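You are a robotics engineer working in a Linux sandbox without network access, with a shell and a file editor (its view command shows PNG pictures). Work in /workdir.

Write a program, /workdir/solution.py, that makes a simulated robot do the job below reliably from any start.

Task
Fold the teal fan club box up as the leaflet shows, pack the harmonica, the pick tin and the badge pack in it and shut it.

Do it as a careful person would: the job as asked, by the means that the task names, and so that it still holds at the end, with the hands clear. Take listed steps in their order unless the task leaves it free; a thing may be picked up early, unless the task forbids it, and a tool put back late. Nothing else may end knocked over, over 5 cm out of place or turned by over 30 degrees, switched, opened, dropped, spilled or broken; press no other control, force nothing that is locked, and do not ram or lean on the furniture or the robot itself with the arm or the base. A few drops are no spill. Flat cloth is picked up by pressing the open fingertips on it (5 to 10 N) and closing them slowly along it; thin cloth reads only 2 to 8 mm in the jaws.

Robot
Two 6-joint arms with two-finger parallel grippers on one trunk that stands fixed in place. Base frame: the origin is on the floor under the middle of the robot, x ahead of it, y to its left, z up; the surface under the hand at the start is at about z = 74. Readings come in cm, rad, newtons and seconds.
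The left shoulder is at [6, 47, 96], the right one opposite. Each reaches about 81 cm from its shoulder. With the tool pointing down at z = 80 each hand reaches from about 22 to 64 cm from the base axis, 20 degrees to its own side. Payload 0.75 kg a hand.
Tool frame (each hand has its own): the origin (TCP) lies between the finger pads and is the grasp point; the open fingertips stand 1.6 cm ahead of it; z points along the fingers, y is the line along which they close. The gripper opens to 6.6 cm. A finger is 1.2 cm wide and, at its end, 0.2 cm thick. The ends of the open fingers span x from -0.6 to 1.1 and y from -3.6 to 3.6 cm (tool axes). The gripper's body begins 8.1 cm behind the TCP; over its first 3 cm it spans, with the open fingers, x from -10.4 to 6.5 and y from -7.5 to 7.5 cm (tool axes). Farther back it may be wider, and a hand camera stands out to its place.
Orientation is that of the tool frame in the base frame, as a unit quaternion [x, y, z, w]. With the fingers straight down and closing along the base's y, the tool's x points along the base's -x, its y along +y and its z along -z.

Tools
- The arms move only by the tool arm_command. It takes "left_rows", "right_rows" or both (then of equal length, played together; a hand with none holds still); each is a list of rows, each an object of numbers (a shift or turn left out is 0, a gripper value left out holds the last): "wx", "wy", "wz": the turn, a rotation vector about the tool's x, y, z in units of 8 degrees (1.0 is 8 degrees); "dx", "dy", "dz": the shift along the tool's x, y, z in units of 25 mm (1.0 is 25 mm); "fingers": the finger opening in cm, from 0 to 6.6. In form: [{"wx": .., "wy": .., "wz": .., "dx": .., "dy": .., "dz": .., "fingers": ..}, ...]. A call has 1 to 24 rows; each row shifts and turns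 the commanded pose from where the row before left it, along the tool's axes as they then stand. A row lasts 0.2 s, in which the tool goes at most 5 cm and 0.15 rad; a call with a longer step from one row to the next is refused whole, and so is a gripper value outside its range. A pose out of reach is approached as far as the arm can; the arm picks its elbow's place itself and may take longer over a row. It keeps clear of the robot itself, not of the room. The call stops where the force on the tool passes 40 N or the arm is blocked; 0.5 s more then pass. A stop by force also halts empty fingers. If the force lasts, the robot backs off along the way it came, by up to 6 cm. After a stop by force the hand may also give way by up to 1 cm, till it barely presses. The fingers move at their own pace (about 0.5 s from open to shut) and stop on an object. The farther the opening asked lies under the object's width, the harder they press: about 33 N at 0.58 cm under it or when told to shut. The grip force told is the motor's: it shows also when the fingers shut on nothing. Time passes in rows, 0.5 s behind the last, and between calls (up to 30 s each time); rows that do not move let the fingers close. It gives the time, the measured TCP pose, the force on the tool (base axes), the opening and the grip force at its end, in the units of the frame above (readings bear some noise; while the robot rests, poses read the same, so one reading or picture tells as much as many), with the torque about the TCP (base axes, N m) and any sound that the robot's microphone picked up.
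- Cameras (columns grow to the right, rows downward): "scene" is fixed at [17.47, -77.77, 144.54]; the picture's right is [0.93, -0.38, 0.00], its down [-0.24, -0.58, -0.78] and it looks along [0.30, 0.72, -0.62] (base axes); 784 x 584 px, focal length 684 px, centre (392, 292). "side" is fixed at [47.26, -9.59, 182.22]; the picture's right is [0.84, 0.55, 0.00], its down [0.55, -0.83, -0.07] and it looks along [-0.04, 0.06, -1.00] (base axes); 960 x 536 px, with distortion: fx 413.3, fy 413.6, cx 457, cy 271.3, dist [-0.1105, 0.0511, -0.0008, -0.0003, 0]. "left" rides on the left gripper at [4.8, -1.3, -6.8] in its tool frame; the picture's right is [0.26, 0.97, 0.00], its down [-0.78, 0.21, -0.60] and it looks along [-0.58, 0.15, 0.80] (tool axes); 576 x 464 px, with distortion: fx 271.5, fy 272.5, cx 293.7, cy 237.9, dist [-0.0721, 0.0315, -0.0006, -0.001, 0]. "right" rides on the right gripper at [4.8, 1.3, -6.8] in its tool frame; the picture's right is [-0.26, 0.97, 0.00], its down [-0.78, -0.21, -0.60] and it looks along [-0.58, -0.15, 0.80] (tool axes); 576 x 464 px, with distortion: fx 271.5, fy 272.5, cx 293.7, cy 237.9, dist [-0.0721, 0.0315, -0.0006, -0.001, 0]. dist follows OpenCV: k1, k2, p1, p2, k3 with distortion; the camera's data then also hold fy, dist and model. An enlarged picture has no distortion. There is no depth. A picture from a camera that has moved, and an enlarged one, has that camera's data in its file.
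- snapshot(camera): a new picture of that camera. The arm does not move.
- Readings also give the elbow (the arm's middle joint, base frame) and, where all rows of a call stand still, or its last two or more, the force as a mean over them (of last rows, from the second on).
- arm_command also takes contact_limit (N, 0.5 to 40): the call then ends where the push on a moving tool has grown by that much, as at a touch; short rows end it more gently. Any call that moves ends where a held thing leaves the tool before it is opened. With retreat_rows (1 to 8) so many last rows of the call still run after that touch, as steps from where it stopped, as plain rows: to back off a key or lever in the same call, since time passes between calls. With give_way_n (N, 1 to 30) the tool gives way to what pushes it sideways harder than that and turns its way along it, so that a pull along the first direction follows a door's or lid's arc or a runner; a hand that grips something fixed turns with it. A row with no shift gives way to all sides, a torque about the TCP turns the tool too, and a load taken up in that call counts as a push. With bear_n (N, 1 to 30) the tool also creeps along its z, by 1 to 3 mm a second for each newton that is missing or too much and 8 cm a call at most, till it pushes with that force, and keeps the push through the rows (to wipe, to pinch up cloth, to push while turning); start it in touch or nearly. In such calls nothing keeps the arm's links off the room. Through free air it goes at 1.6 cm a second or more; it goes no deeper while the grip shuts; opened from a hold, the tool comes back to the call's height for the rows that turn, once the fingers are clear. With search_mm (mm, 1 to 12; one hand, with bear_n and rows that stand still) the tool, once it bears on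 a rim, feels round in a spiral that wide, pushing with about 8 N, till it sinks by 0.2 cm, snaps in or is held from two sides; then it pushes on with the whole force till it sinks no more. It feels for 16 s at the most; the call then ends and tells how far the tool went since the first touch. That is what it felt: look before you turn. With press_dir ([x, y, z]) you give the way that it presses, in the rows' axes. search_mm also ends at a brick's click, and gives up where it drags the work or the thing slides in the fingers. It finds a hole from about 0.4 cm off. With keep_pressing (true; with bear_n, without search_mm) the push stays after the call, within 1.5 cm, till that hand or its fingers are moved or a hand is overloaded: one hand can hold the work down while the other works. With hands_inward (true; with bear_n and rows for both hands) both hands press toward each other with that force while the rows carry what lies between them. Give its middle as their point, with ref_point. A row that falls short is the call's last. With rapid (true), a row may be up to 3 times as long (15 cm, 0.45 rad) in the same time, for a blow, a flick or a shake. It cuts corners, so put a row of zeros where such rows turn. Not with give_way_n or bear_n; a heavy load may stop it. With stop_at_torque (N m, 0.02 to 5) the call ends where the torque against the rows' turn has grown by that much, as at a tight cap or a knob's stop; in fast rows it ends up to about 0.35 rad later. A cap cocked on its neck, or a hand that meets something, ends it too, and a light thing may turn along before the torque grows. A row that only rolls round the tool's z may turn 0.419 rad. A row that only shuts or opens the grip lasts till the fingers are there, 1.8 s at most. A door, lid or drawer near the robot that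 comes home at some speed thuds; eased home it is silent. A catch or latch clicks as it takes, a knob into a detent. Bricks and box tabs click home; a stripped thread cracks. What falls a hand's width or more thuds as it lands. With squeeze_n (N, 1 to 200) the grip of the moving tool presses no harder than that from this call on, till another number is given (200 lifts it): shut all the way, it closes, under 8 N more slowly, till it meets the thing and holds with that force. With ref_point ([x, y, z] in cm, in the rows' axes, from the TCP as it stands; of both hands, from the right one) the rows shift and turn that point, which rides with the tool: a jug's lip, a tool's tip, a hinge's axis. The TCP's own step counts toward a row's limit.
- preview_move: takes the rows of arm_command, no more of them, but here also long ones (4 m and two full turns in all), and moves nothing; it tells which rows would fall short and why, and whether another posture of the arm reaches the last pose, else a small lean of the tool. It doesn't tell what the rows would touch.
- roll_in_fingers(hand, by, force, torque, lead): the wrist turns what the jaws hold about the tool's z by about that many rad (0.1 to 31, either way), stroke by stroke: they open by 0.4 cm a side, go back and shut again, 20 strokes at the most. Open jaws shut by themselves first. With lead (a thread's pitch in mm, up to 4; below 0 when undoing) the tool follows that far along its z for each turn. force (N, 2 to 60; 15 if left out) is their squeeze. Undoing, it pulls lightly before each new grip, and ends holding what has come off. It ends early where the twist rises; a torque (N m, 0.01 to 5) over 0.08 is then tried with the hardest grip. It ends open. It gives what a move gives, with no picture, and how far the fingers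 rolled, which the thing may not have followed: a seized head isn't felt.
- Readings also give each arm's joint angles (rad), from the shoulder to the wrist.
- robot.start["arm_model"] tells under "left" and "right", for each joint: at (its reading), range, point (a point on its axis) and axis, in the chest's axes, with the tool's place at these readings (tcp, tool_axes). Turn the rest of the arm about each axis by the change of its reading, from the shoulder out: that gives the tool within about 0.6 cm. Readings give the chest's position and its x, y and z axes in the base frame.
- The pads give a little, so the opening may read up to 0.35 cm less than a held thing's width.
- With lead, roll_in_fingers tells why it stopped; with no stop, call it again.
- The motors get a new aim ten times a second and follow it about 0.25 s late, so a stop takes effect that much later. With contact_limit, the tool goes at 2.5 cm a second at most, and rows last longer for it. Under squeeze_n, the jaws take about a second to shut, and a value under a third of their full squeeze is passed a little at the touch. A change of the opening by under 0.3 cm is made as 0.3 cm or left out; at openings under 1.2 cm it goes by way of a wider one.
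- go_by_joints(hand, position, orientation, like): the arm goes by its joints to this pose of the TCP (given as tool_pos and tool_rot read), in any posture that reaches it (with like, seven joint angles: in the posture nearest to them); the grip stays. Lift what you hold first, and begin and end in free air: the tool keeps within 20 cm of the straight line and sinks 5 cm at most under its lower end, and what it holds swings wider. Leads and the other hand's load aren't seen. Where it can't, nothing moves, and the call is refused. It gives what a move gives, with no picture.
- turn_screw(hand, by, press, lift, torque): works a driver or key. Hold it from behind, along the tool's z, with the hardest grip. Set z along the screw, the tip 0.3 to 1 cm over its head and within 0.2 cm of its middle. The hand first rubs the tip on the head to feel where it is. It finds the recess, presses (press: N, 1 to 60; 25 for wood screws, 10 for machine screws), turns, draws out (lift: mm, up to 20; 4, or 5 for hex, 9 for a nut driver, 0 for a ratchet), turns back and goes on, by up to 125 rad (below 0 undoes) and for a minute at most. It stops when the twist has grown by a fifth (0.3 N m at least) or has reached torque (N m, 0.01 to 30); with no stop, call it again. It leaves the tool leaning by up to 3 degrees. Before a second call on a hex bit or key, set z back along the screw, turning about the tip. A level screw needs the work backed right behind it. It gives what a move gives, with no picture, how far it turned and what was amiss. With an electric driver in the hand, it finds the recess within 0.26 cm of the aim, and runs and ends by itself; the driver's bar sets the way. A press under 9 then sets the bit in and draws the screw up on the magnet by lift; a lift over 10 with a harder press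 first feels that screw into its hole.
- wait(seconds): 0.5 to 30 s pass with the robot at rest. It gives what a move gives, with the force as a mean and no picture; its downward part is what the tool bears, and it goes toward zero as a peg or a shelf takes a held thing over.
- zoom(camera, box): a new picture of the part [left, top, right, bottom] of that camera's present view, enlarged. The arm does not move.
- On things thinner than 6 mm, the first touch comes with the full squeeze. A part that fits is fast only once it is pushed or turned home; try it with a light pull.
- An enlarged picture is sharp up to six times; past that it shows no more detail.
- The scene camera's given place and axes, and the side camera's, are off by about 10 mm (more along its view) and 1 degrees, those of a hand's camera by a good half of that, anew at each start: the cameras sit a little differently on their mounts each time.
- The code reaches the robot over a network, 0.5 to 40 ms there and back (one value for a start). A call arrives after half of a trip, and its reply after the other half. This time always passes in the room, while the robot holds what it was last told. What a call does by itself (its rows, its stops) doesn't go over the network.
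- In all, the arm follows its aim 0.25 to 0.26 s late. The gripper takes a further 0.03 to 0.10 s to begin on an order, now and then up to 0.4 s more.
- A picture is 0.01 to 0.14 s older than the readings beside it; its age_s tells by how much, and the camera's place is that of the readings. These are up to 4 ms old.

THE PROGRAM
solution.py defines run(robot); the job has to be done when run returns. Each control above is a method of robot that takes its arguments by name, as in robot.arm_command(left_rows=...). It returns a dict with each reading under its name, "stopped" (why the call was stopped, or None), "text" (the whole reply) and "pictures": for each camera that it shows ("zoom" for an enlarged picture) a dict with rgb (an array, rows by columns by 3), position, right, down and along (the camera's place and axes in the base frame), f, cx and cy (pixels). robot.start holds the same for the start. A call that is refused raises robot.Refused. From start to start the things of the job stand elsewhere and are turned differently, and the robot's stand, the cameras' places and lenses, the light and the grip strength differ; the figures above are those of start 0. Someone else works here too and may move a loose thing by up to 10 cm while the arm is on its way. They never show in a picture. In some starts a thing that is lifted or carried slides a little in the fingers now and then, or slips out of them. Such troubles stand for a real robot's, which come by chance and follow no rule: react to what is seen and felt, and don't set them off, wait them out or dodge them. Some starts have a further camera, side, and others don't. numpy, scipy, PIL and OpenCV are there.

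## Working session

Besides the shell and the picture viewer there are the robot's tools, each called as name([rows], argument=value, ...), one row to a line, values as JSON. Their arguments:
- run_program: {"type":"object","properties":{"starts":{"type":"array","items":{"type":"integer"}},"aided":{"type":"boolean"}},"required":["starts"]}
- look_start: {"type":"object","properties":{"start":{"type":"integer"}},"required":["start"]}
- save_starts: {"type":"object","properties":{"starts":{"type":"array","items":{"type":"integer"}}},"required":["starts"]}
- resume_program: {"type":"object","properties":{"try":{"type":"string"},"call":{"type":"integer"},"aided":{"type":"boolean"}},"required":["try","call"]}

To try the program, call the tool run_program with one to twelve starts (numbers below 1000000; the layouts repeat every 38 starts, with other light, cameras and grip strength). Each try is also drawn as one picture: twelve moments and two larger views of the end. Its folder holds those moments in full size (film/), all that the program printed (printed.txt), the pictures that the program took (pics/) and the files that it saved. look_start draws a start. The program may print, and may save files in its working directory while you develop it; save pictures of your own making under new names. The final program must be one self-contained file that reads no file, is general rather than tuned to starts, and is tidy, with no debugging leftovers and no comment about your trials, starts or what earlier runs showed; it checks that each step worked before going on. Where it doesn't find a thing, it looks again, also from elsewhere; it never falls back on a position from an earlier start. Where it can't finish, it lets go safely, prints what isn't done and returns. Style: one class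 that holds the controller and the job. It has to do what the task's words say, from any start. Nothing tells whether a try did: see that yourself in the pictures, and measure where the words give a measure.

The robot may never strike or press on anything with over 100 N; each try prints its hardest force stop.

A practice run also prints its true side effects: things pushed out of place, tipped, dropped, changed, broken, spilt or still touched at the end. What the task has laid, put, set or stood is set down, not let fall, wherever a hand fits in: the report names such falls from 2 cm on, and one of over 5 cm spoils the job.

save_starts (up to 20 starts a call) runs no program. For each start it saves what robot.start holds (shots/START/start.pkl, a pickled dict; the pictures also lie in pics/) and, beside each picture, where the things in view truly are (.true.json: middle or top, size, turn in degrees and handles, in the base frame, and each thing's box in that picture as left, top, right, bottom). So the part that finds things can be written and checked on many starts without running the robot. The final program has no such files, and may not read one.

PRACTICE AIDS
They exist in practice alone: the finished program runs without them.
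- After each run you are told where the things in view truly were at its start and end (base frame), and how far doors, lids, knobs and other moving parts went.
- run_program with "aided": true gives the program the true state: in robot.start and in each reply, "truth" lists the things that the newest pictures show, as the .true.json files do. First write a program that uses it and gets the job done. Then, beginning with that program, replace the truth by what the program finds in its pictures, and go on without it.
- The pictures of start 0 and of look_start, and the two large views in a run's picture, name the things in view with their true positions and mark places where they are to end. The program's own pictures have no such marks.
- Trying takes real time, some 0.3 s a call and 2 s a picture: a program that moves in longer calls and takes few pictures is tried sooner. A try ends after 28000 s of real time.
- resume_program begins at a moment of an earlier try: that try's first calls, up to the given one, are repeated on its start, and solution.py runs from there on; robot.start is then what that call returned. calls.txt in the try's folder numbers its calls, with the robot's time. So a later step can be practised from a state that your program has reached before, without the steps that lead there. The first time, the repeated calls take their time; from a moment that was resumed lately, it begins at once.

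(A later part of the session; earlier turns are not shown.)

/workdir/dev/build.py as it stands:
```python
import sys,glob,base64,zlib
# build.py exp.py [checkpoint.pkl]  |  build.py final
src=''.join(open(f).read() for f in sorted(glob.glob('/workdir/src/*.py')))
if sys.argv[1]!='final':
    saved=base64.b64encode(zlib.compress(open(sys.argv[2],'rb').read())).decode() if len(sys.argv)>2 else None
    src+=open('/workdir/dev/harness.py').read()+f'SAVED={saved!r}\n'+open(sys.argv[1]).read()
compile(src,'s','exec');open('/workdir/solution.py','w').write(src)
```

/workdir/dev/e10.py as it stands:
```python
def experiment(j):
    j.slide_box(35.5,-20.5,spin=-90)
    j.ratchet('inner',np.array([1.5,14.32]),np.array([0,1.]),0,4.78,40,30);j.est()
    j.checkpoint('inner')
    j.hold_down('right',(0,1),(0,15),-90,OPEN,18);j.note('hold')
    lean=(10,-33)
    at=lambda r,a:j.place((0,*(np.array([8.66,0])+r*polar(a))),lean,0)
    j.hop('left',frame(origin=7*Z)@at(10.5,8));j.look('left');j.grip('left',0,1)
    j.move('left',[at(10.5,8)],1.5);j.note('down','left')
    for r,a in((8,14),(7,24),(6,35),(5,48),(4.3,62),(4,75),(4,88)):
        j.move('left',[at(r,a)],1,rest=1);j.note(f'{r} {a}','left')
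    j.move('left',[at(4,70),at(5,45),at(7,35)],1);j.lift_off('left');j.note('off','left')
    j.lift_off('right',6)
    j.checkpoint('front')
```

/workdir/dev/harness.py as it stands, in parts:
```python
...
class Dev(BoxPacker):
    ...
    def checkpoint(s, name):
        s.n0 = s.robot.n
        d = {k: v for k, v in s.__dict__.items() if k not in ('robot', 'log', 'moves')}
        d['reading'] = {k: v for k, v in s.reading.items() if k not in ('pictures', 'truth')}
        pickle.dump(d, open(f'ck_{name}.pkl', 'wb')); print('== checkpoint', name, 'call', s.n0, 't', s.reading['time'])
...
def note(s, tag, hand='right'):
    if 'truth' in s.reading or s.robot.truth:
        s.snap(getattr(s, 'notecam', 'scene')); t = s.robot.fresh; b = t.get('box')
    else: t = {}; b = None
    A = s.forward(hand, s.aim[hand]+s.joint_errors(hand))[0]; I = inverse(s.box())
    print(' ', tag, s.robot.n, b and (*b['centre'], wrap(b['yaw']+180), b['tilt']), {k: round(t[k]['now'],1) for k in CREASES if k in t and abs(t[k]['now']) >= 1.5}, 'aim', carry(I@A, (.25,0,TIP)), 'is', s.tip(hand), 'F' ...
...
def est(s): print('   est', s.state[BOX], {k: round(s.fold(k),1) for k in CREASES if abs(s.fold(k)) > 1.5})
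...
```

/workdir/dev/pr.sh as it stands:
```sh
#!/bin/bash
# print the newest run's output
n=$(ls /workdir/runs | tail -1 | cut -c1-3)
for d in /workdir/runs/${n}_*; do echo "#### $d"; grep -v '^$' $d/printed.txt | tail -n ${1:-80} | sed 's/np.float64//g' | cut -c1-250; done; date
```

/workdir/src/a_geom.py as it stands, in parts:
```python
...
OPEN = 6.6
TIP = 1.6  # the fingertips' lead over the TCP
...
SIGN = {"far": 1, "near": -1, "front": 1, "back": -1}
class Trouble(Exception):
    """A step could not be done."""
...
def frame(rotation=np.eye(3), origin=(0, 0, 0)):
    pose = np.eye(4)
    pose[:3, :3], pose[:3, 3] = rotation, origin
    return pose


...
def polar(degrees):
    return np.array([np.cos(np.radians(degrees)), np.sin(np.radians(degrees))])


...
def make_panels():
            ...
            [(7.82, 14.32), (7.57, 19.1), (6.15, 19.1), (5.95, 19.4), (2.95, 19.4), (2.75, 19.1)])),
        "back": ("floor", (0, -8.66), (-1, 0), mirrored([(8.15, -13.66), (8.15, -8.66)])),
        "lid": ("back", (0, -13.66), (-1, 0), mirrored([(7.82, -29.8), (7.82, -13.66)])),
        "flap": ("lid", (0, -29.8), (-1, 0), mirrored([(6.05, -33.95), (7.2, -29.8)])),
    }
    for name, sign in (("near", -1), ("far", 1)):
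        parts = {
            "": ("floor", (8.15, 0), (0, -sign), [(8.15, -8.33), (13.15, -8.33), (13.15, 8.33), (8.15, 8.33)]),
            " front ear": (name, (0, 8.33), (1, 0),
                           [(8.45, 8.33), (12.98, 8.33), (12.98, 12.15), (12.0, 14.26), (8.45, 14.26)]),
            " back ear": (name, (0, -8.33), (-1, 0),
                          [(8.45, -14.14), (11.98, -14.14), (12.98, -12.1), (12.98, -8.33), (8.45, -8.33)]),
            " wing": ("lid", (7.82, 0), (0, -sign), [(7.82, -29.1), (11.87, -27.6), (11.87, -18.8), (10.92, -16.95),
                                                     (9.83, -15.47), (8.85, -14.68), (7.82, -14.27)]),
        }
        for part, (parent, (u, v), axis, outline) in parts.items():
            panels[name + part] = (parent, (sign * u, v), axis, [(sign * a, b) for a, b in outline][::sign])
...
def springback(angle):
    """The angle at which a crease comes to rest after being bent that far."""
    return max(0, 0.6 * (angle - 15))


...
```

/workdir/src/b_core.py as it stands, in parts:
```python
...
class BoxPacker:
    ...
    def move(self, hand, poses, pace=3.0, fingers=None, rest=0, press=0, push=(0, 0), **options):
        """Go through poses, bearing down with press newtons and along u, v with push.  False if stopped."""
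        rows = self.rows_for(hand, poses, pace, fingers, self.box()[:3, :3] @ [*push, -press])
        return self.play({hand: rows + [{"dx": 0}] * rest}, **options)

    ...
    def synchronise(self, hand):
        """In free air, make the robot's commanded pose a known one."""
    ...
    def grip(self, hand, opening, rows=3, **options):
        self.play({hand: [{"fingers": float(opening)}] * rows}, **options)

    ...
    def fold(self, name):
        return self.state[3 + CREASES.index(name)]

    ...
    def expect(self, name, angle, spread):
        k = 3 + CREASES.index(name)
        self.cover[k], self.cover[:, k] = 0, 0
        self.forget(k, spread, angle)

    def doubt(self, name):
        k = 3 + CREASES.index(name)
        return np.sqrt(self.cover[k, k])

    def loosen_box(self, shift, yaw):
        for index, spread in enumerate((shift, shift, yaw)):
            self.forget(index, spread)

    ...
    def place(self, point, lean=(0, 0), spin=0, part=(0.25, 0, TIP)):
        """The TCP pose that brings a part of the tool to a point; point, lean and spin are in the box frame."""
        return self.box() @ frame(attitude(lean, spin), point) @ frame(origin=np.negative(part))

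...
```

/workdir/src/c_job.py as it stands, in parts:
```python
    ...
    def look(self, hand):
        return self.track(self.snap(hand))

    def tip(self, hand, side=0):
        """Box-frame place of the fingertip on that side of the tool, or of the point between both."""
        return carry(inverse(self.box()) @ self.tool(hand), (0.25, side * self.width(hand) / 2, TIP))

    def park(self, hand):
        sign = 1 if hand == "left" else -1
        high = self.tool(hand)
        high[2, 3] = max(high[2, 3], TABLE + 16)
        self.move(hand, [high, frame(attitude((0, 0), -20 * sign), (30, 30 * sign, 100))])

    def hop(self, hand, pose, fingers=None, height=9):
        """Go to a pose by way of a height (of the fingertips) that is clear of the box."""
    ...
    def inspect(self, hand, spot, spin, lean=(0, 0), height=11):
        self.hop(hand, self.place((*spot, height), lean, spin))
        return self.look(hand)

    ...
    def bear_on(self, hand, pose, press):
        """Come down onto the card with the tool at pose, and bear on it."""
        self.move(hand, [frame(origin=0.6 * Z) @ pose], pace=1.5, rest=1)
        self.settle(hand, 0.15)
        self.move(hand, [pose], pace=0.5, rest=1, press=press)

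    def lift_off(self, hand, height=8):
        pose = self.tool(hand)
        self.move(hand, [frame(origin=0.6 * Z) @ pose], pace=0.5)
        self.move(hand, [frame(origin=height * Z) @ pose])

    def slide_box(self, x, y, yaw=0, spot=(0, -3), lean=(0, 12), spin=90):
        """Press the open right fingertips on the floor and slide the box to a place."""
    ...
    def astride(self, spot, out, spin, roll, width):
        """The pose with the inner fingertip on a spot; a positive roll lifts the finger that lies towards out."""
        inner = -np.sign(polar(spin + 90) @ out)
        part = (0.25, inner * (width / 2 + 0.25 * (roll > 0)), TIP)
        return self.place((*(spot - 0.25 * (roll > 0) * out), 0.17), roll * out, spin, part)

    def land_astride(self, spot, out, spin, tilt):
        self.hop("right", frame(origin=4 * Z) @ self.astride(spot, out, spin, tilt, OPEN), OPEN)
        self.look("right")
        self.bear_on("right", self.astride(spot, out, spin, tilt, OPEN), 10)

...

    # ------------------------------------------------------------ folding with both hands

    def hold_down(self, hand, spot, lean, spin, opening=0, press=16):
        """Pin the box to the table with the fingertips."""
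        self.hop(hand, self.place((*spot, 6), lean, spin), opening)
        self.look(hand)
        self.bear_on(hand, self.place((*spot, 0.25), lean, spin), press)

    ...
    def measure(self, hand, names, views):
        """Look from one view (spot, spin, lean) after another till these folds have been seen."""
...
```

```bash
cd /workdir; dev/pr.sh | sed "s/'near back ear': [0-9.]*,\? \?//; s/, 'far back ear': [0-9.]*//; s/ front ear/FE/g"
```

```text
#### /workdir/runs/028_start2
  closed 279 (35.2, -19.2, 74.2, 0.0, 0) {'near': 55.5, 'nearFE': 58.3, 'far': 59.1, 'farFE': 59.8} aim [ 1.5  16.3   0.04] is [ 1.48 16.36  0.02] F [-7. -8. 16.] w 6.07 4.8
  rolled 283 (35.2, -19.3, 74.1, 0.0, 0) {'top': 17.2, 'inner': 15.1, 'near': 55.5, 'nearFE': 58.2, 'far': 59.1, 'farFE': 59.8} aim [ 1.48 16.08  1.51] is [ 1.43 15.91  1.37] F [ 3.  9. 14.
  rest 286 (35.1, -19.5, 74.2, 0.0, 0) {'top': 3.2, 'near': 55.5, 'nearFE': 58.2, 'far': 59.1, 'farFE': 59.8} aim [ 1.44 16.81  0.17] is [ 1.45 16.7   0.15] F [-5. -8. 16.] w 6.59 0.8
  closed 288 (35.2, -19.3, 74.2, 0.0, 0) {'top': 3.2, 'near': 55.5, 'nearFE': 58.2, 'far': 59.1, 'farFE': 59.8} aim [ 1.44 16.81  0.17] is [ 1.53 16.44  0.12] F [ 0. -2. 19.] w 5.66 7.6
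  rolled 292 (35.3, -19.6, 74.2, 0.0, 0) {'top': 20.5, 'inner': 16.3, 'near': 55.5, 'nearFE': 58.2, 'far': 59.1, 'farFE': 59.8} aim [ 1.51 16.02  1.71] is [ 1.47 15.85  1.5 ] F [ 3.  8. 13.
  rest 295 (35.2, -20.0, 74.2, 0.0, 0) {'top': 2.6, 'inner': 2.4, 'near': 55.5, 'nearFE': 58.2, 'far': 59.1, 'farFE': 59.7} aim [ 1.47 17.15  0.17] is [ 1.59 16.75  0.1 ] F [ -6. -10.  17.]
  closed 297 (35.4, -19.4, 74.2, -1.0, 0) {'front': -1.6, 'top': 2.1, 'inner': 2.4, 'near': 55.5, 'nearFE': 58.2, 'far': 59.1, 'farFE': 59.7} aim [ 1.47 17.15  0.17] is [ 1.77 16.54  0.13] 
  rolled 301 (35.4, -19.5, 74.1, 0.0, 0) {'top': 17.6, 'inner': 17.7, 'near': 55.5, 'nearFE': 58.2, 'far': 59.1, 'farFE': 59.7} aim [ 1.74 16.16  1.58] is [ 1.74 16.02  1.48] F [ 4.  7. 15.
  rest 304 (35.4, -19.7, 74.2, 0.0, 0) {'top': 2.6, 'inner': 3.7, 'near': 55.5, 'nearFE': 58.2, 'far': 59.1, 'farFE': 59.7} aim [ 1.72 17.35  0.17] is [ 1.83 16.95  0.15] F [ -6. -10.  17.]
  closed 306 (35.6, -19.3, 74.2, 0.0, 0) {'front': -1.7, 'top': 2.1, 'inner': 3.7, 'near': 55.5, 'nearFE': 58.2, 'far': 59.1, 'farFE': 59.7} aim [ 1.72 17.35  0.17] is [ 1.98 16.75  0.11] F
  rolled 310 (35.6, -19.4, 74.1, 0.0, 0) {'top': 17.3, 'inner': 19.2, 'near': 55.5, 'nearFE': 58.2, 'far': 59.1, 'farFE': 59.7} aim [ 1.94 16.35  1.64] is [ 1.93 16.17  1.48] F [ 4.  7. 16.
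  rest 313 (35.6, -19.6, 74.2, 0.0, 0) {'top': 2.5, 'inner': 5.0, 'near': 55.5, 'nearFE': 58.2, 'far': 59.1, 'farFE': 59.7} aim [ 1.9  17.51  0.17] is [ 2.02 17.15  0.12] F [ -6. -11.  17.]
  closed 315 (35.8, -19.0, 74.2, 0.0, 0) {'front': -1.6, 'top': 2.0, 'inner': 5.1, 'near': 55.5, 'nearFE': 58.2, 'far': 59.1, 'farFE': 59.7} aim [ 1.9  17.51  0.17] is [ 2.22 16.95  0.13] F
  rolled 319 (35.9, -19.3, 74.2, 1.0, 0) {'top': 12.2, 'inner': 24.8, 'near': 55.5, 'nearFE': 58.1, 'far': 59.1, 'farFE': 59.6} aim [ 2.18 16.58  1.57] is [ 2.16 16.5   1.49] F [ 4.  9. 14.
  rest 322 (35.8, -19.5, 74.2, 0.0, 0) {'front': -2.1, 'inner': 7.3, 'near': 55.5, 'nearFE': 58.1, 'far': 59.1, 'farFE': 59.6} aim [ 2.18 17.8   0.17] is [ 2.3  17.4   0.14] F [-7. -9. 17.]
  closed 324 (36.0, -18.9, 74.2, 0.0, 0) {'front': -2.4, 'inner': 7.2, 'near': 55.5, 'nearFE': 58.1, 'far': 59.1, 'farFE': 59.5} aim [ 2.18 17.8   0.17] is [ 2.46 17.27  0.11] F [-5. -9. 16
  rolled 328 (36.1, -19.1, 74.2, 1.0, 0) {'top': 10.9, 'inner': 26.5, 'near': 55.5, 'nearFE': 58.1, 'far': 59.1, 'farFE': 59.5} aim [ 2.43 16.93  1.44] is [ 2.45 16.75  1.46] F [ 3.  8. 15.
  rest 331 (36.1, -19.3, 74.2, 1.0, 0) {'front': -2.1, 'inner': 8.5, 'near': 55.5, 'nearFE': 58.1, 'far': 59.1, 'farFE': 59.5} aim [ 2.44 18.05  0.17] is [ 2.49 17.66  0.16] F [ -5. -10.  1
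  closed 333 (36.3, -18.8, 74.2, 1.0, 0) {'front': -2.4, 'inner': 8.4, 'near': 55.5, 'nearFE': 58.1, 'far': 59.1, 'farFE': 59.5} aim [ 2.44 18.05  0.17] is [ 2.66 17.47  0.12] F [-5. -9. 16
  rolled 337 (36.4, -18.9, 74.2, 1.0, 0) {'top': 9.8, 'inner': 28.7, 'near': 55.5, 'nearFE': 58.1, 'far': 59.1, 'farFE': 59.5} aim [ 2.64 17.13  1.44] is [ 2.6  16.91  1.44] F [ 3.  6. 16.]
  rest 340 (36.3, -19.1, 74.2, 1.0, 0) {'front': -2.1, 'inner': 10.2, 'near': 55.5, 'nearFE': 58.1, 'far': 59.1, 'farFE': 59.4} aim [ 2.59 18.21  0.17] is [ 2.7  17.86  0.15] F [-5. -7. 16.
  closed 342 (36.5, -18.6, 74.2, 1.0, 0) {'front': -2.4, 'inner': 10.1, 'near': 55.5, 'nearFE': 58.1, 'far': 59.1, 'farFE': 59.4} aim [ 2.59 18.21  0.17] is [ 2.84 17.65  0.12] F [-4. -8. 1
  rolled 346 (36.6, -18.7, 74.2, 2.0, 0) {'top': 9.6, 'inner': 30.4, 'near': 55.5, 'nearFE': 58.0, 'far': 59.1, 'farFE': 59.4} aim [ 2.81 17.31  1.45] is [ 2.83 17.15  1.4 ] F [ 2.  6. 18.]
  rest 349 (36.6, -18.8, 74.2, 1.0, 0) {'front': -2.2, 'inner': 10.8, 'near': 55.5, 'nearFE': 58.0, 'far': 59.1, 'farFE': 59.4} aim [ 2.81 18.45  0.17] is [ 2.9  18.18  0.13] F [-7. -9. 17.
  closed 351 (36.7, -18.3, 74.3, 1.0, 0) {'front': -2.4, 'inner': 10.6, 'near': 55.5, 'nearFE': 58.0, 'far': 59.1, 'farFE': 59.4} aim [ 2.81 18.45  0.17] is [ 3.1  17.98  0.11] F [ -6. -10.
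  rolled 355 (36.8, -18.3, 74.2, 1.0, 0) {'top': 9.5, 'inner': 31.2, 'near': 55.5, 'nearFE': 58.0, 'far': 59.1, 'farFE': 59.4} aim [ 3.08 17.64  1.44] is [ 3.04 17.49  1.43] F [ 4.  9. 15.]
  rest 358 (36.7, -18.5, 74.2, 1.0, 0) {'front': -2.1, 'inner': 12.1, 'near': 55.5, 'nearFE': 58.0, 'far': 59.1, 'farFE': 59.4} aim [ 3.02 18.79  0.17] is [ 3.13 18.47  0.15] F [ -7. -11.  
  closed 360 (36.9, -17.9, 74.2, 1.0, 0) {'front': -2.4, 'inner': 12.3, 'near': 55.5, 'nearFE': 58.0, 'far': 59.1, 'farFE': 59.4} aim [ 3.02 18.79  0.17] is [ 3.3 18.3  0.1] F [ 1. -1. 18.]
  rolled 364 (37.0, -18.0, 74.1, 1.0, 0) {'top': 10.1, 'inner': 32.3, 'near': 55.5, 'nearFE': 58.0, 'far': 59.1, 'farFE': 59.4} aim [ 3.27 17.96  1.45] is [ 3.3  17.84  1.43] F [ 5.  8. 14.
  rest 367 (36.9, -18.1, 74.2, 1.0, 0) {'front': -2.1, 'inner': 12.8, 'near': 55.5, 'nearFE': 58.0, 'far': 59.1, 'farFE': 59.4} aim [ 3.27 19.13  0.17] is [ 3.35 18.82  0.17] F [-7. -9. 16.
  closed 369 (37.0, -17.6, 74.2, 1.0, 0) {'front': -2.3, 'inner': 13.0, 'near': 55.5, 'nearFE': 58.0, 'far': 59.1, 'farFE': 59.3} aim [ 3.27 19.13  0.17] is [ 3.51 18.58  0.12] F [-1. -4. 1
  rolled 373 (37.0, -17.7, 74.2, 1.0, 0) {'top': 9.0, 'inner': 34.3, 'near': 55.5, 'nearFE': 58.0, 'far': 59.1, 'farFE': 59.3} aim [ 3.49 18.24  1.44] is [ 3.51 18.08  1.41] F [ 4.  8. 15.]
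  rest 376 (37.0, -17.9, 74.3, 1.0, 0) {'front': -2.1, 'inner': 13.9, 'near': 55.5, 'nearFE': 58.0, 'far': 59.1, 'farFE': 59.3} aim [ 3.5  19.37  0.17] is [ 3.53 19.02  0.13] F [ -6. -10.  
  closed 378 (37.1, -17.3, 74.2, 1.0, 0) {'front': -2.4, 'inner': 13.9, 'near': 55.5, 'nearFE': 58.0, 'far': 59.1, 'farFE': 59.3} aim [ 3.5  19.37  0.17] is [ 3.72 18.86  0.13] F [-3. -6. 1
  rolled 382 (37.2, -17.5, 74.2, 1.0, 0) {'top': 8.6, 'inner': 35.1, 'near': 55.5, 'nearFE': 58.0, 'far': 59.1, 'farFE': 59.3} aim [ 3.71 18.52  1.43] is [ 3.66 18.34  1.4 ] F [ 4.  8. 16.]
  rest 385 (37.1, -17.5, 74.2, 0.0, 0) {'front': -2.1, 'inner': 14.5, 'near': 55.4, 'nearFE': 58.0, 'far': 59.1, 'farFE': 59.3} aim [ 3.67 19.63  0.17] is [ 3.76 19.35  0.18] F [-6. -9. 18.
  closed 387 (37.1, -17.0, 74.2, 0.0, 0) {'front': -2.4, 'inner': 14.8, 'near': 55.4, 'nearFE': 57.9, 'far': 59.1, 'farFE': 59.3} aim [ 3.67 19.63  0.17] is [ 3.88 19.12  0.12] F [ 1. -1. 1
  rolled 391 (37.2, -17.1, 74.2, 0.0, 0) {'top': 8.7, 'inner': 36.2, 'near': 55.4, 'nearFE': 57.9, 'far': 59.1, 'farFE': 59.3} aim [ 3.87 18.78  1.43] is [ 3.87 18.65  1.41] F [ 4. 10. 15.]
  rest 394 (37.1, -17.3, 74.2, 0.0, 0) {'front': -2.1, 'inner': 15.1, 'near': 55.4, 'nearFE': 57.9, 'far': 59.1, 'farFE': 59.3} aim [ 3.87 19.94  0.17] is [ 3.96 19.63  0.14] F [-6. -9. 18.
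  closed 396 (37.1, -16.6, 74.2, -1.0, 0) {'front': -2.3, 'inner': 16.1, 'near': 55.4, 'nearFE': 57.9, 'far': 59.1, 'farFE': 59.2} aim [ 3.87 19.94  0.17] is [ 4.14 19.45  0.13] F [ 2.  1. 
  rolled 400 (37.1, -16.6, 74.2, -1.0, 0) {'top': 7.5, 'inner': 39.3, 'near': 55.4, 'nearFE': 57.9, 'far': 59.1, 'farFE': 59.2} aim [ 4.13 19.12  1.4 ] is [ 4.08 19.03  1.35] F [ 2.  6. 17.
  rest 403 (36.9, -16.8, 74.2, -1.0, 0) {'front': -2.1, 'inner': 16.7, 'near': 55.4, 'nearFE': 57.9, 'far': 59.1, 'farFE': 59.2} aim [ 4.09 20.31  0.17] is [ 4.18 20.02  0.15] F [ -7. -10. 
  closed 405 (37.1, -16.2, 74.2, -2.0, 0) {'front': -2.3, 'inner': 16.9, 'near': 55.4, 'nearFE': 57.9, 'far': 59.1, 'farFE': 59.2} aim [ 4.09 20.31  0.17] is [ 4.3  19.81  0.11] F [ -7. -12
  rolled 409 (37.1, -16.3, 74.2, -2.0, 0) {'top': 7.9, 'inner': 40.0, 'near': 55.4, 'nearFE': 57.9, 'far': 59.1, 'farFE': 59.2} aim [ 4.29 19.48  1.4 ] is [ 4.25 19.38  1.36] F [ 4.  9. 16.
  rest 412 (37.1, -16.4, 74.2, -2.0, 0) {'front': -2.1, 'inner': 17.6, 'near': 55.4, 'nearFE': 57.9, 'far': 59.1, 'farFE': 59.2} aim [ 4.25 20.66  0.17] is [ 4.37 20.36  0.16] F [ -7. -10. 
  closed 414 (37.2, -15.8, 74.2, -2.0, 0) {'front': -2.4, 'inner': 17.9, 'near': 55.4, 'nearFE': 57.9, 'far': 59.1, 'farFE': 59.2} aim [ 4.25 20.66  0.17] is [ 4.52 20.2   0.15] F [-3. -6. 
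  rolled 418 (37.3, -16.0, 74.2, -1.0, 0) {'top': 7.3, 'inner': 42.6, 'near': 55.4, 'nearFE': 57.9, 'far': 59.1, 'farFE': 59.0} aim [ 4.51 19.87  1.39] is [ 4.41 19.65  1.3 ] F [ 2.  5. 17.
Traceback (most recent call last):
  File "solution.py", line 993, in run
    try: experiment(j)
         ~~~~~~~~~~^^^
  File "solution.py", line 1008, in experiment
    j.ratchet('inner',np.array([1.5,14.32]),np.array([0,1.]),0,4.78,40,30);j.est()
    ~~~~~~~~~^^^^^^^^^^^^^^^^^^^^^^^^^^^^^^^^^^^^^^^^^^^^^^^^^^^^^^^^^^^^^
  File "solution.py", line 844, in ratchet
    self.roll_back(spot, out, spin, roll)
    ~~~~~~~~~~~~~~^^^^^^^^^^^^^^^^^^^^^^^
  File "solution.py", line 828, in roll_back
    self.move("right", [self.astride(spot, out, spin, roll / 2 - 4, wide), self.astride(spot, out, spin, 0, wide)],
    ~~~~~~~~~^^^^^^^^^^^^^^^^^^^^^^^^^^^^^^^^^^^^^^^^^^^^^^^^^^^^^^^^^^^^^^^^^^^^^^^^^^^^^^^^^^^^^^^^^^^^^^^^^^^^^^
  File "solution.py", line 500, in move
    rows = self.rows_for(hand, poses, pace, fingers, self.box()[:3, :3] @ [*push, -press])
  File "solution.py", line 490, in rows_for
    for joints in self.trace(hand, poses, pace):
                  ~~~~~~~~~~^^^^^^^^^^^^^^^^^^^
  File "solution.py", line 466, in trace
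    raise Trouble(f"the {hand} hand cannot reach {np.round(step[:3, 3], 1)} {joints}")
<run_path>.Trouble: the right hand cannot reach [40.6  1.5 75.9] [0.95 1.2  0.56 0.   1.39 0.95]
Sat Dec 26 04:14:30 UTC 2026
```

```bash
cd /workdir; python3 - <<'E'
s=open('src/c_job.py').read()
a=s.index('    def land_astride(');b=s.index('    # ------------------------------------------------------------ folding with both hands')
s=s[:a]+'''    def land_astride(self, spot, out, spin, tilt, opening):
        self.hop("right", frame(origin=4 * Z) @ self.astride(spot, out, spin, tilt, opening), opening)
        self.look("right")
        self.bear_on("right", self.astride(spot, out, spin, tilt, opening), 10)

    def pinch_and_roll(self, out, spin, span, angle, most, limit):
        """Shut the jaws on a panel's edge, roll about the inner fingertip and let go.  Gives the angle reached."""
        inner = -np.sign(polar(spin + 90) @ out)
        opening, squeeze = (span - 0.5) * (angle < 4), 6 if angle < 25 else 12
        self.grip("right", opening, 7, squeeze_n=squeeze)
        self.note("closed")
        spot, width = self.tip("right", inner)[:2], self.width("right")
        if self.squeeze("right") < 2 or width < 0.12:
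            return None
        angle = 82 if width < 1 else max(angle + 6, np.degrees(np.arccos(min(1, width / span))))
        roll = np.clip(limit - angle, 5, most)
        self.move("right", [self.astride(spot, out, spin, 0, width)], 0.8, press=18, push=-4 * out)
        self.grip("right", opening, 2, squeeze_n=squeeze + 3)
        self.move("right", [self.astride(spot, out, spin, roll, width)], 0.8, press=18, push=-4 * out)
        self.note("rolled")
        if self.squeeze("right") < 2 or self.width("right") < 0.12:
            angle = None
        spot, width = self.tip("right", inner)[:2] + 0.25 * out, self.width("right")
        wide = min(OPEN, max(width + 1, span * polar(springback((angle or 0) + roll))[0] + 1.5))
        self.move("right", [self.astride(spot, out, spin, roll / 2, width)], 1.2, press=10)
        self.move("right", [self.astride(spot, out, spin, max(0, roll / 2 - 4), wide), self.astride(spot, out, spin, 0, wide)],
                  1.2, wide, press=9)
        self.note("rest")
        return angle and angle + roll

    def ratchet(self, name, crease, out, spin, span, goal, inset=1.1):
        """With the right hand alone, work a panel up off the table till it rests at goal degrees or more."""
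        for tilt in (-2.2, -2.8, -1.7, -2.2, -3.4, -2.2, -1.2, -2.8, -2.2, -4):
            angle = self.fold(name)
            self.land_astride(crease - inset * out, out, spin, tilt * (angle < 4), min(OPEN, span + inset + 0.5))
            for most in (24, 45, 45, 45, 45)[int(angle >= 4):]:
                reached = self.pinch_and_roll(out, spin, span, angle, most, goal / 0.6 + 30)
                angle = springback(reached) if reached else angle
                if not reached or angle >= goal:
                    break
            self.grip("right", OPEN)
            self.loosen_box(1.2, 3)
            self.expect(name, angle, 14)
            self.lift_off("right")
            self.synchronise("right")
            self.inspect("right", crease - 4 * out, spin)
            self.note("lifted")
            if self.doubt(name) < 4 and self.fold(name) > goal - 3:
                return
        raise Trouble(f"the {name} panel could not be raised")

    def raise_side(self, name):
        out = np.array([SIGN[name], 0.0])
        self.ratchet(name, 8.15 * out, out, 90, 5.0, 60)

'''+s[b:]
open('src/c_job.py','w').write(s)
E
sed -i 's/4.78,40,30)/4.78,38,0.1)/; s/j.slide_box(35.5,-20.5/j.slide_box(35,-21/' dev/e10.py
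cat > dev/pr.sh <<'E'
#!/bin/bash
# print the newest run's output; $2: regex of fold names to hide
n=$(ls /workdir/runs | tail -1 | cut -c1-3)
for d in /workdir/runs/${n}_*; do echo "#### $d"; grep -v '^$' $d/printed.txt | tail -n ${1:-80} | sed 's/np.float64//g' | sed -E "s/'(${2:-zz})': [-0-9.()]*,? ?//g; s/ front ear/FE/g; s/ back ear/BE/g; s/'//g; s/ +/ /g" | cut -c1-220; done; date
E
python3 dev/build.py dev/e10.py runs/027_start2/ck_far.pkl; python3 dev/mock.py 2
```

```text
== checkpoint inner call 307 t 39.8
== checkpoint front call 329 t 67.2
ok 329 67
```

resume_program(try="027_start2", call=270, aided=true)

```text
start 2: the program ran to its end; ended at 510 s after 137 calls; force stops 0; side effects: none; picture: runs/029_start2/film.png
truly, at the start (base frame, cm): teal fan club box middle [39.8, -9.8, 74.1], turned 174.0 degrees; harmonica middle [49.1, 19.6, 75.8], turned 95.0 degrees; teal fan club box inside top [39.8, -9.9, 74.3], turned 174.0 degrees; pick tin middle [41.1, 18.8, 75.8], turned 95.0 degrees; badge pack middle [31.6, 18.0, 75.9], turned 95.0 degrees; teal fan club box right side middle [29.2, -8.7, 74.1], turned to -0.0 degrees (shut 90.0, open 0.0); teal fan club box right front ear middle [30.3, 2.5, 74.1], turned to -0.0 degrees (shut 90.0, open 0.0); teal fan club box right back ear middle [28.1, -19.8, 74.1], turned to 0.0 degrees (shut 90.0, open 0.0); picking board middle [39.6, 18.7, 74.4], turned 95.0 degrees; teal fan club box front wall middle [40.9, 1.3, 74.1], turned to -0.0 degrees (shut 90.0, open 0.0); teal fan club box back wall middle [38.7, -20.9, 74.1], turned to -0.0 degrees (shut 90.0, open 0.0); teal fan club box wall top middle [41.2, 4.2, 74.1], turned to -0.0 degrees (shut 90.0, open 0.0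); teal fan club box inner wall middle [41.5, 7.0, 74.1], turned to 0.0 degrees (shut 90.0, open 0.0); teal fan club box left side middle [50.4, -10.8, 74.1], turned to -0.0 degrees (shut 90.0, open 0.0); teal fan club box right lid wing middle [28.0, -30.9, 74.1], turned to 0.0 degrees (shut 90.0, open 0.0); teal fan club box left front ear middle [51.5, 0.4, 74.1], turned to -0.0 degrees (shut 90.0, open 0.0)
truly, at the end (base frame, cm): teal fan club box middle [34.8, -19.4, 74.1], turned 177.0 degrees; harmonica middle [49.1, 19.6, 75.8], turned 95.0 degrees; teal fan club box inside top [34.8, -19.6, 74.3], turned 177.0 degrees; pick tin middle [41.1, 18.8, 75.8], turned 95.0 degrees; badge pack middle [31.6, 18.0, 75.9], turned 95.0 degrees; teal fan club box right side middle [25.2, -18.9, 76.2], turned to 55.5 degrees (shut 90.0, open 0.0); teal fan club box left side middle [44.2, -20.0, 76.3], turned to 59.1 degrees (shut 90.0, open 0.0); teal fan club box inner wall middle [35.7, -4.3, 76.5], turned to 67.9 degrees (shut 90.0, open 0.0); teal fan club box right front ear middle [27.9, -9.2, 77.6], turned to 59.2 degrees (shut 90.0, open 0.0); teal fan club box left front ear middle [42.6, -10.1, 77.6], turned to 59.9 degrees (shut 90.0, open 0.0); teal fan club box left back ear middle [41.4, -29.2, 77.6], turned to 69.3 degrees (shut 90.0, open 0.0); teal fan club box right back ear middle [26.8, -28.4, 77.7], turned to 66.5 degrees (shut 90.0, open 0.0); teal fan club box front wall middle [35.5, -8.3, 74.2], turned to 0.1 degrees (shut 90.0, open 0.0); teal fan club box wall top middle [35.6, -5.4, 74.2], turned to 2.5 degrees (shut 90.0, open 0.0); teal fan club box back wall middle [34.1, -30.6, 74.2], turned to 0.2 degrees (shut 90.0, open 0.0); teal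 fan club box lid middle [33.5, -41.2, 74.2], turned to -0.2 degrees (shut 90.0, open 0.0)
truly, parts that move: teal fan club box right side turns from 90 (shut) to 0 (open) degrees: -0 at the start, -0 to 55.5 on the way, 55.5 at the end; teal fan club box right front ear turns from 90 (shut) to 0 (open) degrees: -0 at the start, -0 to 75.2 on the way, 59.2 at the end; teal fan club box right back ear turns from 90 (shut) to 0 (open) degrees: 0 at the start, 0 to 66.7 on the way, 66.5 at the end; teal fan club box front wall turns from 90 (shut) to 0 (open) degrees: -0 at the start, -1 to 7.5 on the way, 0.1 at the end; teal fan club box back wall turns from 90 (shut) to 0 (open) degrees: -0 at the start, -0 to 0.2 on the way, 0.2 at the end; teal fan club box wall top turns from 90 (shut) to 0 (open) degrees: -0 at the start, -2.8 to 16.5 on the way, 2.5 at the end; teal fan club box inner wall turns from 90 (shut) to 0 (open) degrees: 0 at the start, 0 to 128.6 on the way, 67.9 at the end; teal fan club box left side turns from 90 (shut) to 0 (open) degrees: -0 at the start, -0 to 59.1 on the way, 59.1 at the end
```

```bash
cd /workdir; dev/pr.sh 50 '[a-z]* back ear'
```

```text
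#### /workdir/runs/029_start2
 closed 288 (34.6, -20.4, 74.2, 0.0, 0) {near: 55.5, nearFE: 58.2, far: 59.1, farFE: 59.6, } aim [ 1.5 16.91 0.07] is [ 1.59 16.55 0.08] F [-5. -7. 16.] w 4.92 7.2
 rolled 292 (34.6, -20.7, 74.2, 0.0, 0) {top: 8.8, inner: 18.5, near: 55.5, nearFE: 58.2, far: 59.1, farFE: 59.6, } aim [ 1.59 16.32 1.27] is [ 1.51 15.96 1.2 ] F [ 1. 6. 15.] w 4.85 7.4
 rest 295 (34.5, -20.9, 74.2, 0.0, 0) {inner: 4.1, near: 55.5, nearFE: 58.2, far: 59.1, farFE: 59.6, } aim [ 1.51 17.09 0.17] is [ 1.6 16.77 0.16] F [ -6. -10. 16.] w 6.36 2.5
 closed 297 (34.8, -20.3, 74.2, 0.0, 0) {inner: 4.2, near: 55.5, nearFE: 58.2, far: 59.1, farFE: 59.6, } aim [ 1.51 17.09 0.17] is [ 1.82 16.71 0.14] F [ 1. -3. 16.] w 4.92 3.7
 rolled 301 (35.0, -20.6, 74.2, 1.0, 0) {top: 4.1, inner: 45.4, near: 55.5, nearFE: 58.2, far: 59.1, farFE: 59.6, } aim [ 1.79 15.91 2.09] is [ 1.77 15.76 1.89] F [ 2. 7. 21.] w 4.51 7.9
 rest 304 (34.8, -20.5, 74.2, 0.0, 0) {top: -1.6, inner: 15.6, near: 55.5, nearFE: 58.2, far: 59.1, farFE: 59.6, } aim [ 1.79 17.29 0.17] is [ 1.87 17.18 0.21] F [-5. -6. 12.] w 5.77 0.0
 closed 306 (34.8, -20.2, 74.2, 0.0, 0) {top: -2.8, inner: 14.1, near: 55.5, nearFE: 58.2, far: 59.1, farFE: 59.6, } aim [ 1.79 17.29 0.17] is [ 1.95 16.92 0.15] F [-2. -5. 14.] w 4.51 10.8
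 rolled 310 (34.9, -20.5, 74.2, 0.0, 0) {top: 2.9, inner: 53.6, near: 55.5, nearFE: 58.2, far: 59.1, farFE: 59.6, } aim [ 1.93 16.18 1.94] is [ 1.89 15.74 1.86] F [-1. 2. 24.] w 4.44 14.5
 rest 313 (34.8, -20.5, 74.2, 0.0, 0) {inner: 23.3, near: 55.5, nearFE: 58.2, far: 59.1, farFE: 59.6, } aim [ 1.9 17.14 0.17] is [ 1.96 16.98 0.17] F [-5. -7. 14.] w 5.48 1.3
 closed 315 (34.9, -20.1, 74.2, 0.0, 0) {inner: 23.1, near: 55.5, nearFE: 58.2, far: 59.1, farFE: 59.5, } aim [ 1.9 17.14 0.17] is [ 2.05 16.76 0.15] F [-2. -5. 16.] w 4.25 10.7
 rolled 319 (34.9, -20.4, 74.2, 0.0, 0) {inner: 67.9, near: 55.5, nearFE: 58.2, far: 59.1, farFE: 59.5, } aim [ 2.03 16.06 1.85] is [ 2.04 15.74 1.84] F [-2. 1. 25.] w 3.89 13.2
 rest 322 (34.8, -20.2, 74.2, -1.0, 0) {inner: 32.5, near: 55.5, nearFE: 58.2, far: 59.1, farFE: 59.5, } aim [ 2.06 17.07 0.17] is [ 2.11 16.74 0.17] F [-6. -8. 15.] w 5.03 1.3
 lifted 329 (34.8, -20.4, 74.2, -1.0, 0) {inner: 32.5, near: 55.5, nearFE: 58.2, far: 59.1, farFE: 59.5, } aim [ 1.09 10.25 11. ] is [ 1.11 10.28 10.85] F [ 5. 9. -2.] w 6.59 0.1
 closed 338 (34.9, -19.9, 74.2, -1.0, 0) {top: -2.2, inner: 24.6, near: 55.5, nearFE: 58.2, far: 59.1, farFE: 59.5, } aim [ 1.5 16.91 0.17] is [ 1.61 16.87 0.17] F [-1. -1. 15.] w 4.18 10.3
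 rolled 342 (34.9, -20.0, 74.2, -1.0, 0) {inner: 68.6, near: 55.5, nearFE: 58.2, far: 59.1, farFE: 59.5, } aim [ 1.6 16.18 1.82] is [ 1.6 16.04 1.84] F [-0. 2. 24.] w 3.85 14.2
 rest 345 (34.7, -19.7, 74.2, -2.0, 0) {inner: 34.8, near: 55.5, nearFE: 58.1, far: 59.1, farFE: 59.5, } aim [ 1.61 17.48 0.17] is [ 1.77 17.27 0.17] F [-4. -7. 13.] w 5.11 1.0
 lifted 352 (34.7, -19.9, 74.2, -2.0, 0) {inner: 34.8, near: 55.5, nearFE: 58.1, far: 59.1, farFE: 59.4, } aim [ 1.38 9.86 11. ] is [ 1.31 9.83 10.78] F [ 6. 8. -1.] w 6.59 0.1
 closed 361 (34.8, -19.4, 74.2, -2.0, 0) {inner: 39.9, near: 55.5, nearFE: 58.1, far: 59.1, farFE: 59.4, } aim [ 1.5 16.91 0.17] is [ 1.52 16.32 0.12] F [-2. -3. 19.] w 3.55 9.7
 rolled 365 (34.8, -19.1, 74.2, -3.0, 0) {top: 16.5, inner: 113.7, near: 55.5, nearFE: 65.7, far: 59.1, farFE: 65.7, } aim [ 1.53 15.73 1.6 ] is [ 1.5 14.86 0.37] F [-1. -1. 16.] w 0.22 16.3
 rest 368 (34.7, -19.4, 74.2, -3.0, 0) {inner: 60.8, near: 55.5, nearFE: 59.1, far: 59.1, farFE: 59.9, } aim [ 1.5 17.52 0.17] is [ 1.73 17.01 0.14] F [-6. -8. 14.] w 5.0 1.6
 lifted 375 (34.7, -19.5, 74.2, -4.0, 0) {inner: 60.7, near: 55.5, nearFE: 59.1, far: 59.1, farFE: 59.8, } aim [ 1.23 10.06 11. ] is [ 1.27 10.04 10.71] F [ 7. 8. -1.] w 6.59 0.1
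 est [ 35.5 -19.45 -3.44] {inner: (60.7), near: (55.9), nearFE: (58.9), far: (59.6), farFE: (59.8), }
== checkpoint inner call 375 t 480.8
 hold 382 (34.7, -19.5, 74.1, -4.0, 0) {inner: 60.7, near: 55.5, nearFE: 59.1, far: 59.1, farFE: 59.8, } aim [-0. 1. 0.25] is [-0.07 0.81 0.18] F [-6. -9. 29.] w 6.55 0.1
 down 387 (34.7, -19.5, 74.1, -3.0, 0) {inner: 60.7, near: 55.5, nearFE: 59.0, far: 59.1, farFE: 59.8, } aim [ 0. 19.06 1.46] is [-0.06 19.15 1.36] F [-3. 5. 3.] w 0.0 21.2
 8 14 389 (34.8, -19.5, 74.1, -3.0, 0) {inner: 60.7, near: 55.5, nearFE: 59.0, far: 59.1, farFE: 59.8, } aim [-0. 16.42 1.94] is [-0.15 16.56 1.81] F [-5. 5. 2.] w 0.0 21.3
 7 24 391 (34.8, -19.5, 74.1, -3.0, 0) {front: 1.8, top: 4.2, inner: 69.4, near: 55.5, nearFE: 59.0, far: 59.1, farFE: 59.8, } aim [ 0. 15.05 2.85] is [-0.01 15.36 2.6 ] F [-4. 7. 2.] w 0.0 21.3
 6 35 393 (34.8, -19.5, 74.1, -3.0, 0) {front: 5.2, top: 7.2, inner: 87.7, near: 55.5, nearFE: 59.0, far: 59.1, farFE: 59.8, } aim [-0. 13.57 3.44] is [ 0.25 14.14 3.07] F [-5. 8. 2.] w 0.0 21.4
 5 48 395 (34.8, -19.5, 74.1, -3.0, 0) {front: 6.6, top: 10.2, inner: 107.2, near: 55.5, nearFE: 61.5, far: 59.1, farFE: 61.5, } aim [-0. 12.01 3.72] is [ 0.63 12.89 3.34] F [-6. 10. 3.] w 0.0 20.8
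 4.3 62 397 (34.8, -19.5, 74.1, -3.0, 0) {front: 7.5, top: 11.3, inner: 121.3, near: 55.5, nearFE: 72.6, far: 59.1, farFE: 72.6, } aim [-0. 10.68 3.8 ] is [ 0.73 11.51 3.53] F [-5. 10. 2.] w 0.0 20.7
 4 75 399 (34.8, -19.5, 74.1, -3.0, 0) {front: 6.4, top: 10.9, inner: 128.6, near: 55.5, nearFE: 75.2, far: 59.1, farFE: 75.4, } aim [-0. 9.7 3.86] is [ 0.71 10.47 3.69] F [-5. 10. 2.] w 0.0 20.8
 4 88 401 (34.8, -19.4, 74.1, -3.0, 0) {top: 2.5, inner: 68.0, near: 55.5, nearFE: 59.2, far: 59.1, farFE: 59.9, } aim [-0. 8.8 4. ] is [-0.33 8.92 3.9 ] F [-6. 8. 2.] w 0.0 20.9
 off 405 (34.8, -19.4, 74.1, -3.0, 0) {top: 2.5, inner: 67.9, near: 55.5, nearFE: 59.2, far: 59.1, farFE: 59.9, } aim [-0.07 14.36 12.16] is [-0.24 14.56 12.2 ] F [-1. 0. -3.] w 0.0 21.3
== checkpoint front call 407 t 509.9
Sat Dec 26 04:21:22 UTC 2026
```

```bash
cd /workdir; cat >> src/c_job.py <<'E'

    def jaw(self, v, w, lean, opening, side):
        """The left hand's pose, jaws across the front wall, with the inner (side -1) or outer fingertip at v, w."""
        return self.place((0, v, w), (0, -lean), 0, (0.25, side * opening / 2, TIP))

    def raise_front(self):
        """Take the inner wall by its faces and swing the front wall up with it."""
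        def on_arc(front):
            return (8.66, 0) + 5.66 * polar(front) + 2.8 * polar(54)

        self.hold_down("right", (0, 1), (0, 15), -90, OPEN, 18)
        self.hop("left", self.jaw(*on_arc(0) + 8 * polar(54), 36, 0, 0), OPEN)
        self.look("left")
        self.est()
        self.move("left", [self.jaw(*on_arc(0), 36, 0, 0)], 1.2, 5.4, 1)
        self.note("astride", "left")
        self.grip("left", 0, 6, squeeze_n=14)
        self.note("pinched", "left")
        self.move("left", [self.jaw(*on_arc(front), 36, 0, 0) for front in range(10, 51, 10)], 0.8, rest=1)
        self.note("lifted", "left")
        arc = [self.jaw(*(8.66, 0) + 7.8 * polar(angle), 36, 4.5, 1) for angle in range(50, 101, 10)]
        self.grip("left", 4.5, 1)
        self.move("left", arc, 1.0, rest=1)
        self.note("up", "left")
        self.move("left", arc[::-1] + [self.jaw(*(8.66, 0) + reach * polar(42), 36, 4.5, 1) for reach in (7.8, 14)], 1.5)
        self.note("off", "left")
        self.lift_off("right", 4)
        self.expect("front", 40, 12)
        self.expect("inner", 25, 12)
        self.expect("top", 5, 3)
        for side in ("near", "far"):
            self.expect(side, self.fold(side), 3)
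            self.expect(side + " front ear", 65, 4)
        self.measure("left", ["front", "inner"], [((-3, 19), 0, (15, -25)), ((3, 19), 90, (10, -25))])
        self.est()

    def lock_front(self):
        self.hold_down("right", (0, -5), (0, 25), -90, OPEN, 18)
        self.hop("left", self.jaw(18, 11, 38, 4.6, -1), 4.6)
        self.look("left")
        self.est()
        for v, w in ((17.5, 7), (12, 8.2), (8.5, 8.4), (6.3, 7.6), (5.3, 6.2)):
            self.move("left", [self.jaw(v, w, 38, 4.6, -1)], 1.0, rest=1)
            self.note(f"A {v} {w}", "left")
        for w, lean, opening in ((3.4, 25, 4.6), (3.4, 12, 4.3), (3.2, 0, 3.9), (2.6, 0, 3.0), (2.0, 0, 2.0), (1.7, 0, 1.3), (1.5, 0, 0.6)):
            self.move("left", [self.jaw(8.9, w, lean, max(opening, 1), 1)], 0.6, opening, rest=1, squeeze_n=20)
            self.note(f"B {w} {lean} {opening}", "left")
        self.move("left", [self.jaw(8.9, 1.0, 0, 1, 1)], 0.6, rest=2, press=10)
        self.note("pressed", "left")
        self.grip("left", 3)
        self.note("opened", "left")
        self.lift_off("left")
        self.note("off", "left")
E
python3 - <<'E'
s=open('/workdir/src/c_job.py').read()
s=s.replace("for most in (24, 45, 45, 45, 45)","for most in (24, 48, 48, 48, 48)")
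open('/workdir/src/c_job.py','w').write(s)
E
cat > dev/e10.py <<'E'
def experiment(j):
    j.slide_box(35,-21,spin=-90)
    j.ratchet('inner',np.array([1.5,14.32]),np.array([0,1.]),0,4.78,32,0.3);j.est()
    j.checkpoint('inner')
    j.raise_front()
    j.park('left')
    j.slide_box(35,-10,spin=-90);j.note('slid')
    j.checkpoint('front')
    j.lock_front()
E
python3 dev/build.py dev/e10.py runs/027_start2/ck_far.pkl; python3 dev/mock.py 2
```

```text
== checkpoint inner call 307 t 39.4
MOCK call 320 after lifted hands/stand/table/card/items [ 0.19  8.97  6.91  3.02 19.48]
MOCK call 321 after up hands/stand/table/card/items [ 0.34  8.97  6.91  3.02 11.36]
== checkpoint front call 335 t 81.10000000000002
MOCK call 342 after slid hands/stand/table/card/items [99.    9.03  4.6   2.01  0.94]
MOCK call 343 after A 17.5 7 hands/stand/table/card/items [99.    9.03  4.6   2.01  1.13]
MOCK call 346 after A 6.3 7.6 hands/stand/table/card/items [99.    9.03  4.6   0.44  4.65]
MOCK call 347 after A 5.3 6.2 hands/stand/table/card/items [99.    9.03  4.6   0.7   5.09]
ok 357 109
```

```bash
cd /workdir; sed -i 's/self.hold_down("right", (0, 1), (0, 15), -90, OPEN, 18)/self.hold_down("right", (0, -3), (0, 25), -90, OPEN, 20)/' src/c_job.py; python3 dev/build.py dev/e10.py runs/027_start2/ck_far.pkl; python3 dev/mock.py 2
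```

```text
== checkpoint inner call 307 t 39.4
== checkpoint front call 336 t 82.60000000000002
MOCK call 343 after slid hands/stand/table/card/items [99.    9.06  4.65  2.06  0.94]
MOCK call 344 after A 17.5 7 hands/stand/table/card/items [99.    9.06  4.65  2.06  1.13]
MOCK call 347 after A 6.3 7.6 hands/stand/table/card/items [99.    9.06  4.65  0.44  4.65]
MOCK call 348 after A 5.3 6.2 hands/stand/table/card/items [99.    9.06  4.65  0.7   5.09]
ok 358 111
```

resume_program(try="027_start2", call=270, aided=true)

```text
start 2: the program ran to its end; ended at 538 s after 160 calls; force stops 2, the hardest at 48 N; side effects: w box is still touched; picture: runs/030_start2/film.png
truly, at the start (base frame, cm): teal fan club box middle [39.8, -9.8, 74.1], turned 174.0 degrees; harmonica middle [49.1, 19.6, 75.8], turned 95.0 degrees; teal fan club box inside top [39.8, -9.9, 74.3], turned 174.0 degrees; pick tin middle [41.1, 18.8, 75.8], turned 95.0 degrees; badge pack middle [31.6, 18.0, 75.9], turned 95.0 degrees; teal fan club box right side middle [29.2, -8.7, 74.1], turned to -0.0 degrees (shut 90.0, open 0.0); teal fan club box right front ear middle [30.3, 2.5, 74.1], turned to -0.0 degrees (shut 90.0, open 0.0); teal fan club box right back ear middle [28.1, -19.8, 74.1], turned to 0.0 degrees (shut 90.0, open 0.0); picking board middle [39.6, 18.7, 74.4], turned 95.0 degrees; teal fan club box front wall middle [40.9, 1.3, 74.1], turned to -0.0 degrees (shut 90.0, open 0.0); teal fan club box back wall middle [38.7, -20.9, 74.1], turned to -0.0 degrees (shut 90.0, open 0.0); teal fan club box wall top middle [41.2, 4.2, 74.1], turned to -0.0 degrees (shut 90.0, open 0.0); teal fan club box inner wall middle [41.5, 7.0, 74.1], turned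 to 0.0 degrees (shut 90.0, open 0.0); teal fan club box left side middle [50.4, -10.8, 74.1], turned to -0.0 degrees (shut 90.0, open 0.0); teal fan club box right lid wing middle [28.0, -30.9, 74.1], turned to 0.0 degrees (shut 90.0, open 0.0); teal fan club box left front ear middle [51.5, 0.4, 74.1], turned to -0.0 degrees (shut 90.0, open 0.0)
truly, at the end (base frame, cm): teal fan club box middle [35.6, -10.9, 74.1], turned 179.0 degrees; harmonica middle [49.1, 19.6, 75.8], turned 95.0 degrees; teal fan club box inside top [35.6, -11.1, 74.3], turned 179.0 degrees; pick tin middle [41.1, 18.8, 75.8], turned 95.0 degrees; badge pack middle [31.6, 18.0, 75.9], turned 95.0 degrees; teal fan club box back wall middle [35.4, -22.1, 74.2], turned to 0.2 degrees (shut 90.0, open 0.0); teal fan club box right back ear middle [28.1, -20.5, 77.5], turned to 58.4 degrees (shut 90.0, open 0.0); teal fan club box left back ear middle [42.4, -20.8, 77.4], turned to 60.3 degrees (shut 90.0, open 0.0); teal fan club box inner wall middle [35.9, 0.6, 81.3], turned to 39.0 degrees (shut 90.0, open 0.0); teal fan club box right side middle [26.3, -10.7, 76.3], turned to 60.5 degrees (shut 90.0, open 0.0); teal fan club box left side middle [44.8, -11.2, 76.4], turned to 65.5 degrees (shut 90.0, open 0.0); teal fan club box wall top middle [35.9, 0.7, 78.6], turned to 1.1 degrees (shut 90.0, open 0.0); teal fan club box left front ear middle [42.5, -1.9, 77.6], turned to 72.3 degrees (shut 90.0, open 0.0); teal fan club box front wall middle [35.9, -0.9, 76.2], turned to 56.0 degrees (shut 90.0, open 0.0); teal fan club box right front ear middle [28.9, -1.6, 77.7], turned to 72.8 degrees (shut 90.0, open 0.0); teal fan club box lid middle [35.1, -32.7, 74.2], turned to -0.2 degrees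 (shut 90.0, open 0.0)
truly, parts that move: teal fan club box right side turns from 90 (shut) to 0 (open) degrees: -0 at the start, -0 to 64.2 on the way, 60.5 at the end; teal fan club box right front ear turns from 90 (shut) to 0 (open) degrees: -0 at the start, -0 to 131.1 on the way, 72.8 at the end; teal fan club box right back ear turns from 90 (shut) to 0 (open) degrees: 0 at the start, 0 to 66.7 on the way, 58.4 at the end; teal fan club box front wall turns from 90 (shut) to 0 (open) degrees: -0 at the start, -0.7 to 101.8 on the way, 56 at the end; teal fan club box back wall turns from 90 (shut) to 0 (open) degrees: -0 at the start, -0 to 0.3 on the way, 0.2 at the end; teal fan club box wall top turns from 90 (shut) to 0 (open) degrees: -0 at the start, -2.4 to 11.4 on the way, 1.1 at the end; teal fan club box inner wall turns from 90 (shut) to 0 (open) degrees: 0 at the start, 0 to 79 on the way, 39 at the end; teal fan club box left side turns from 90 (shut) to 0 (open) degrees: -0 at the start, -0 to 68 on the way, 65.5 at the end
```

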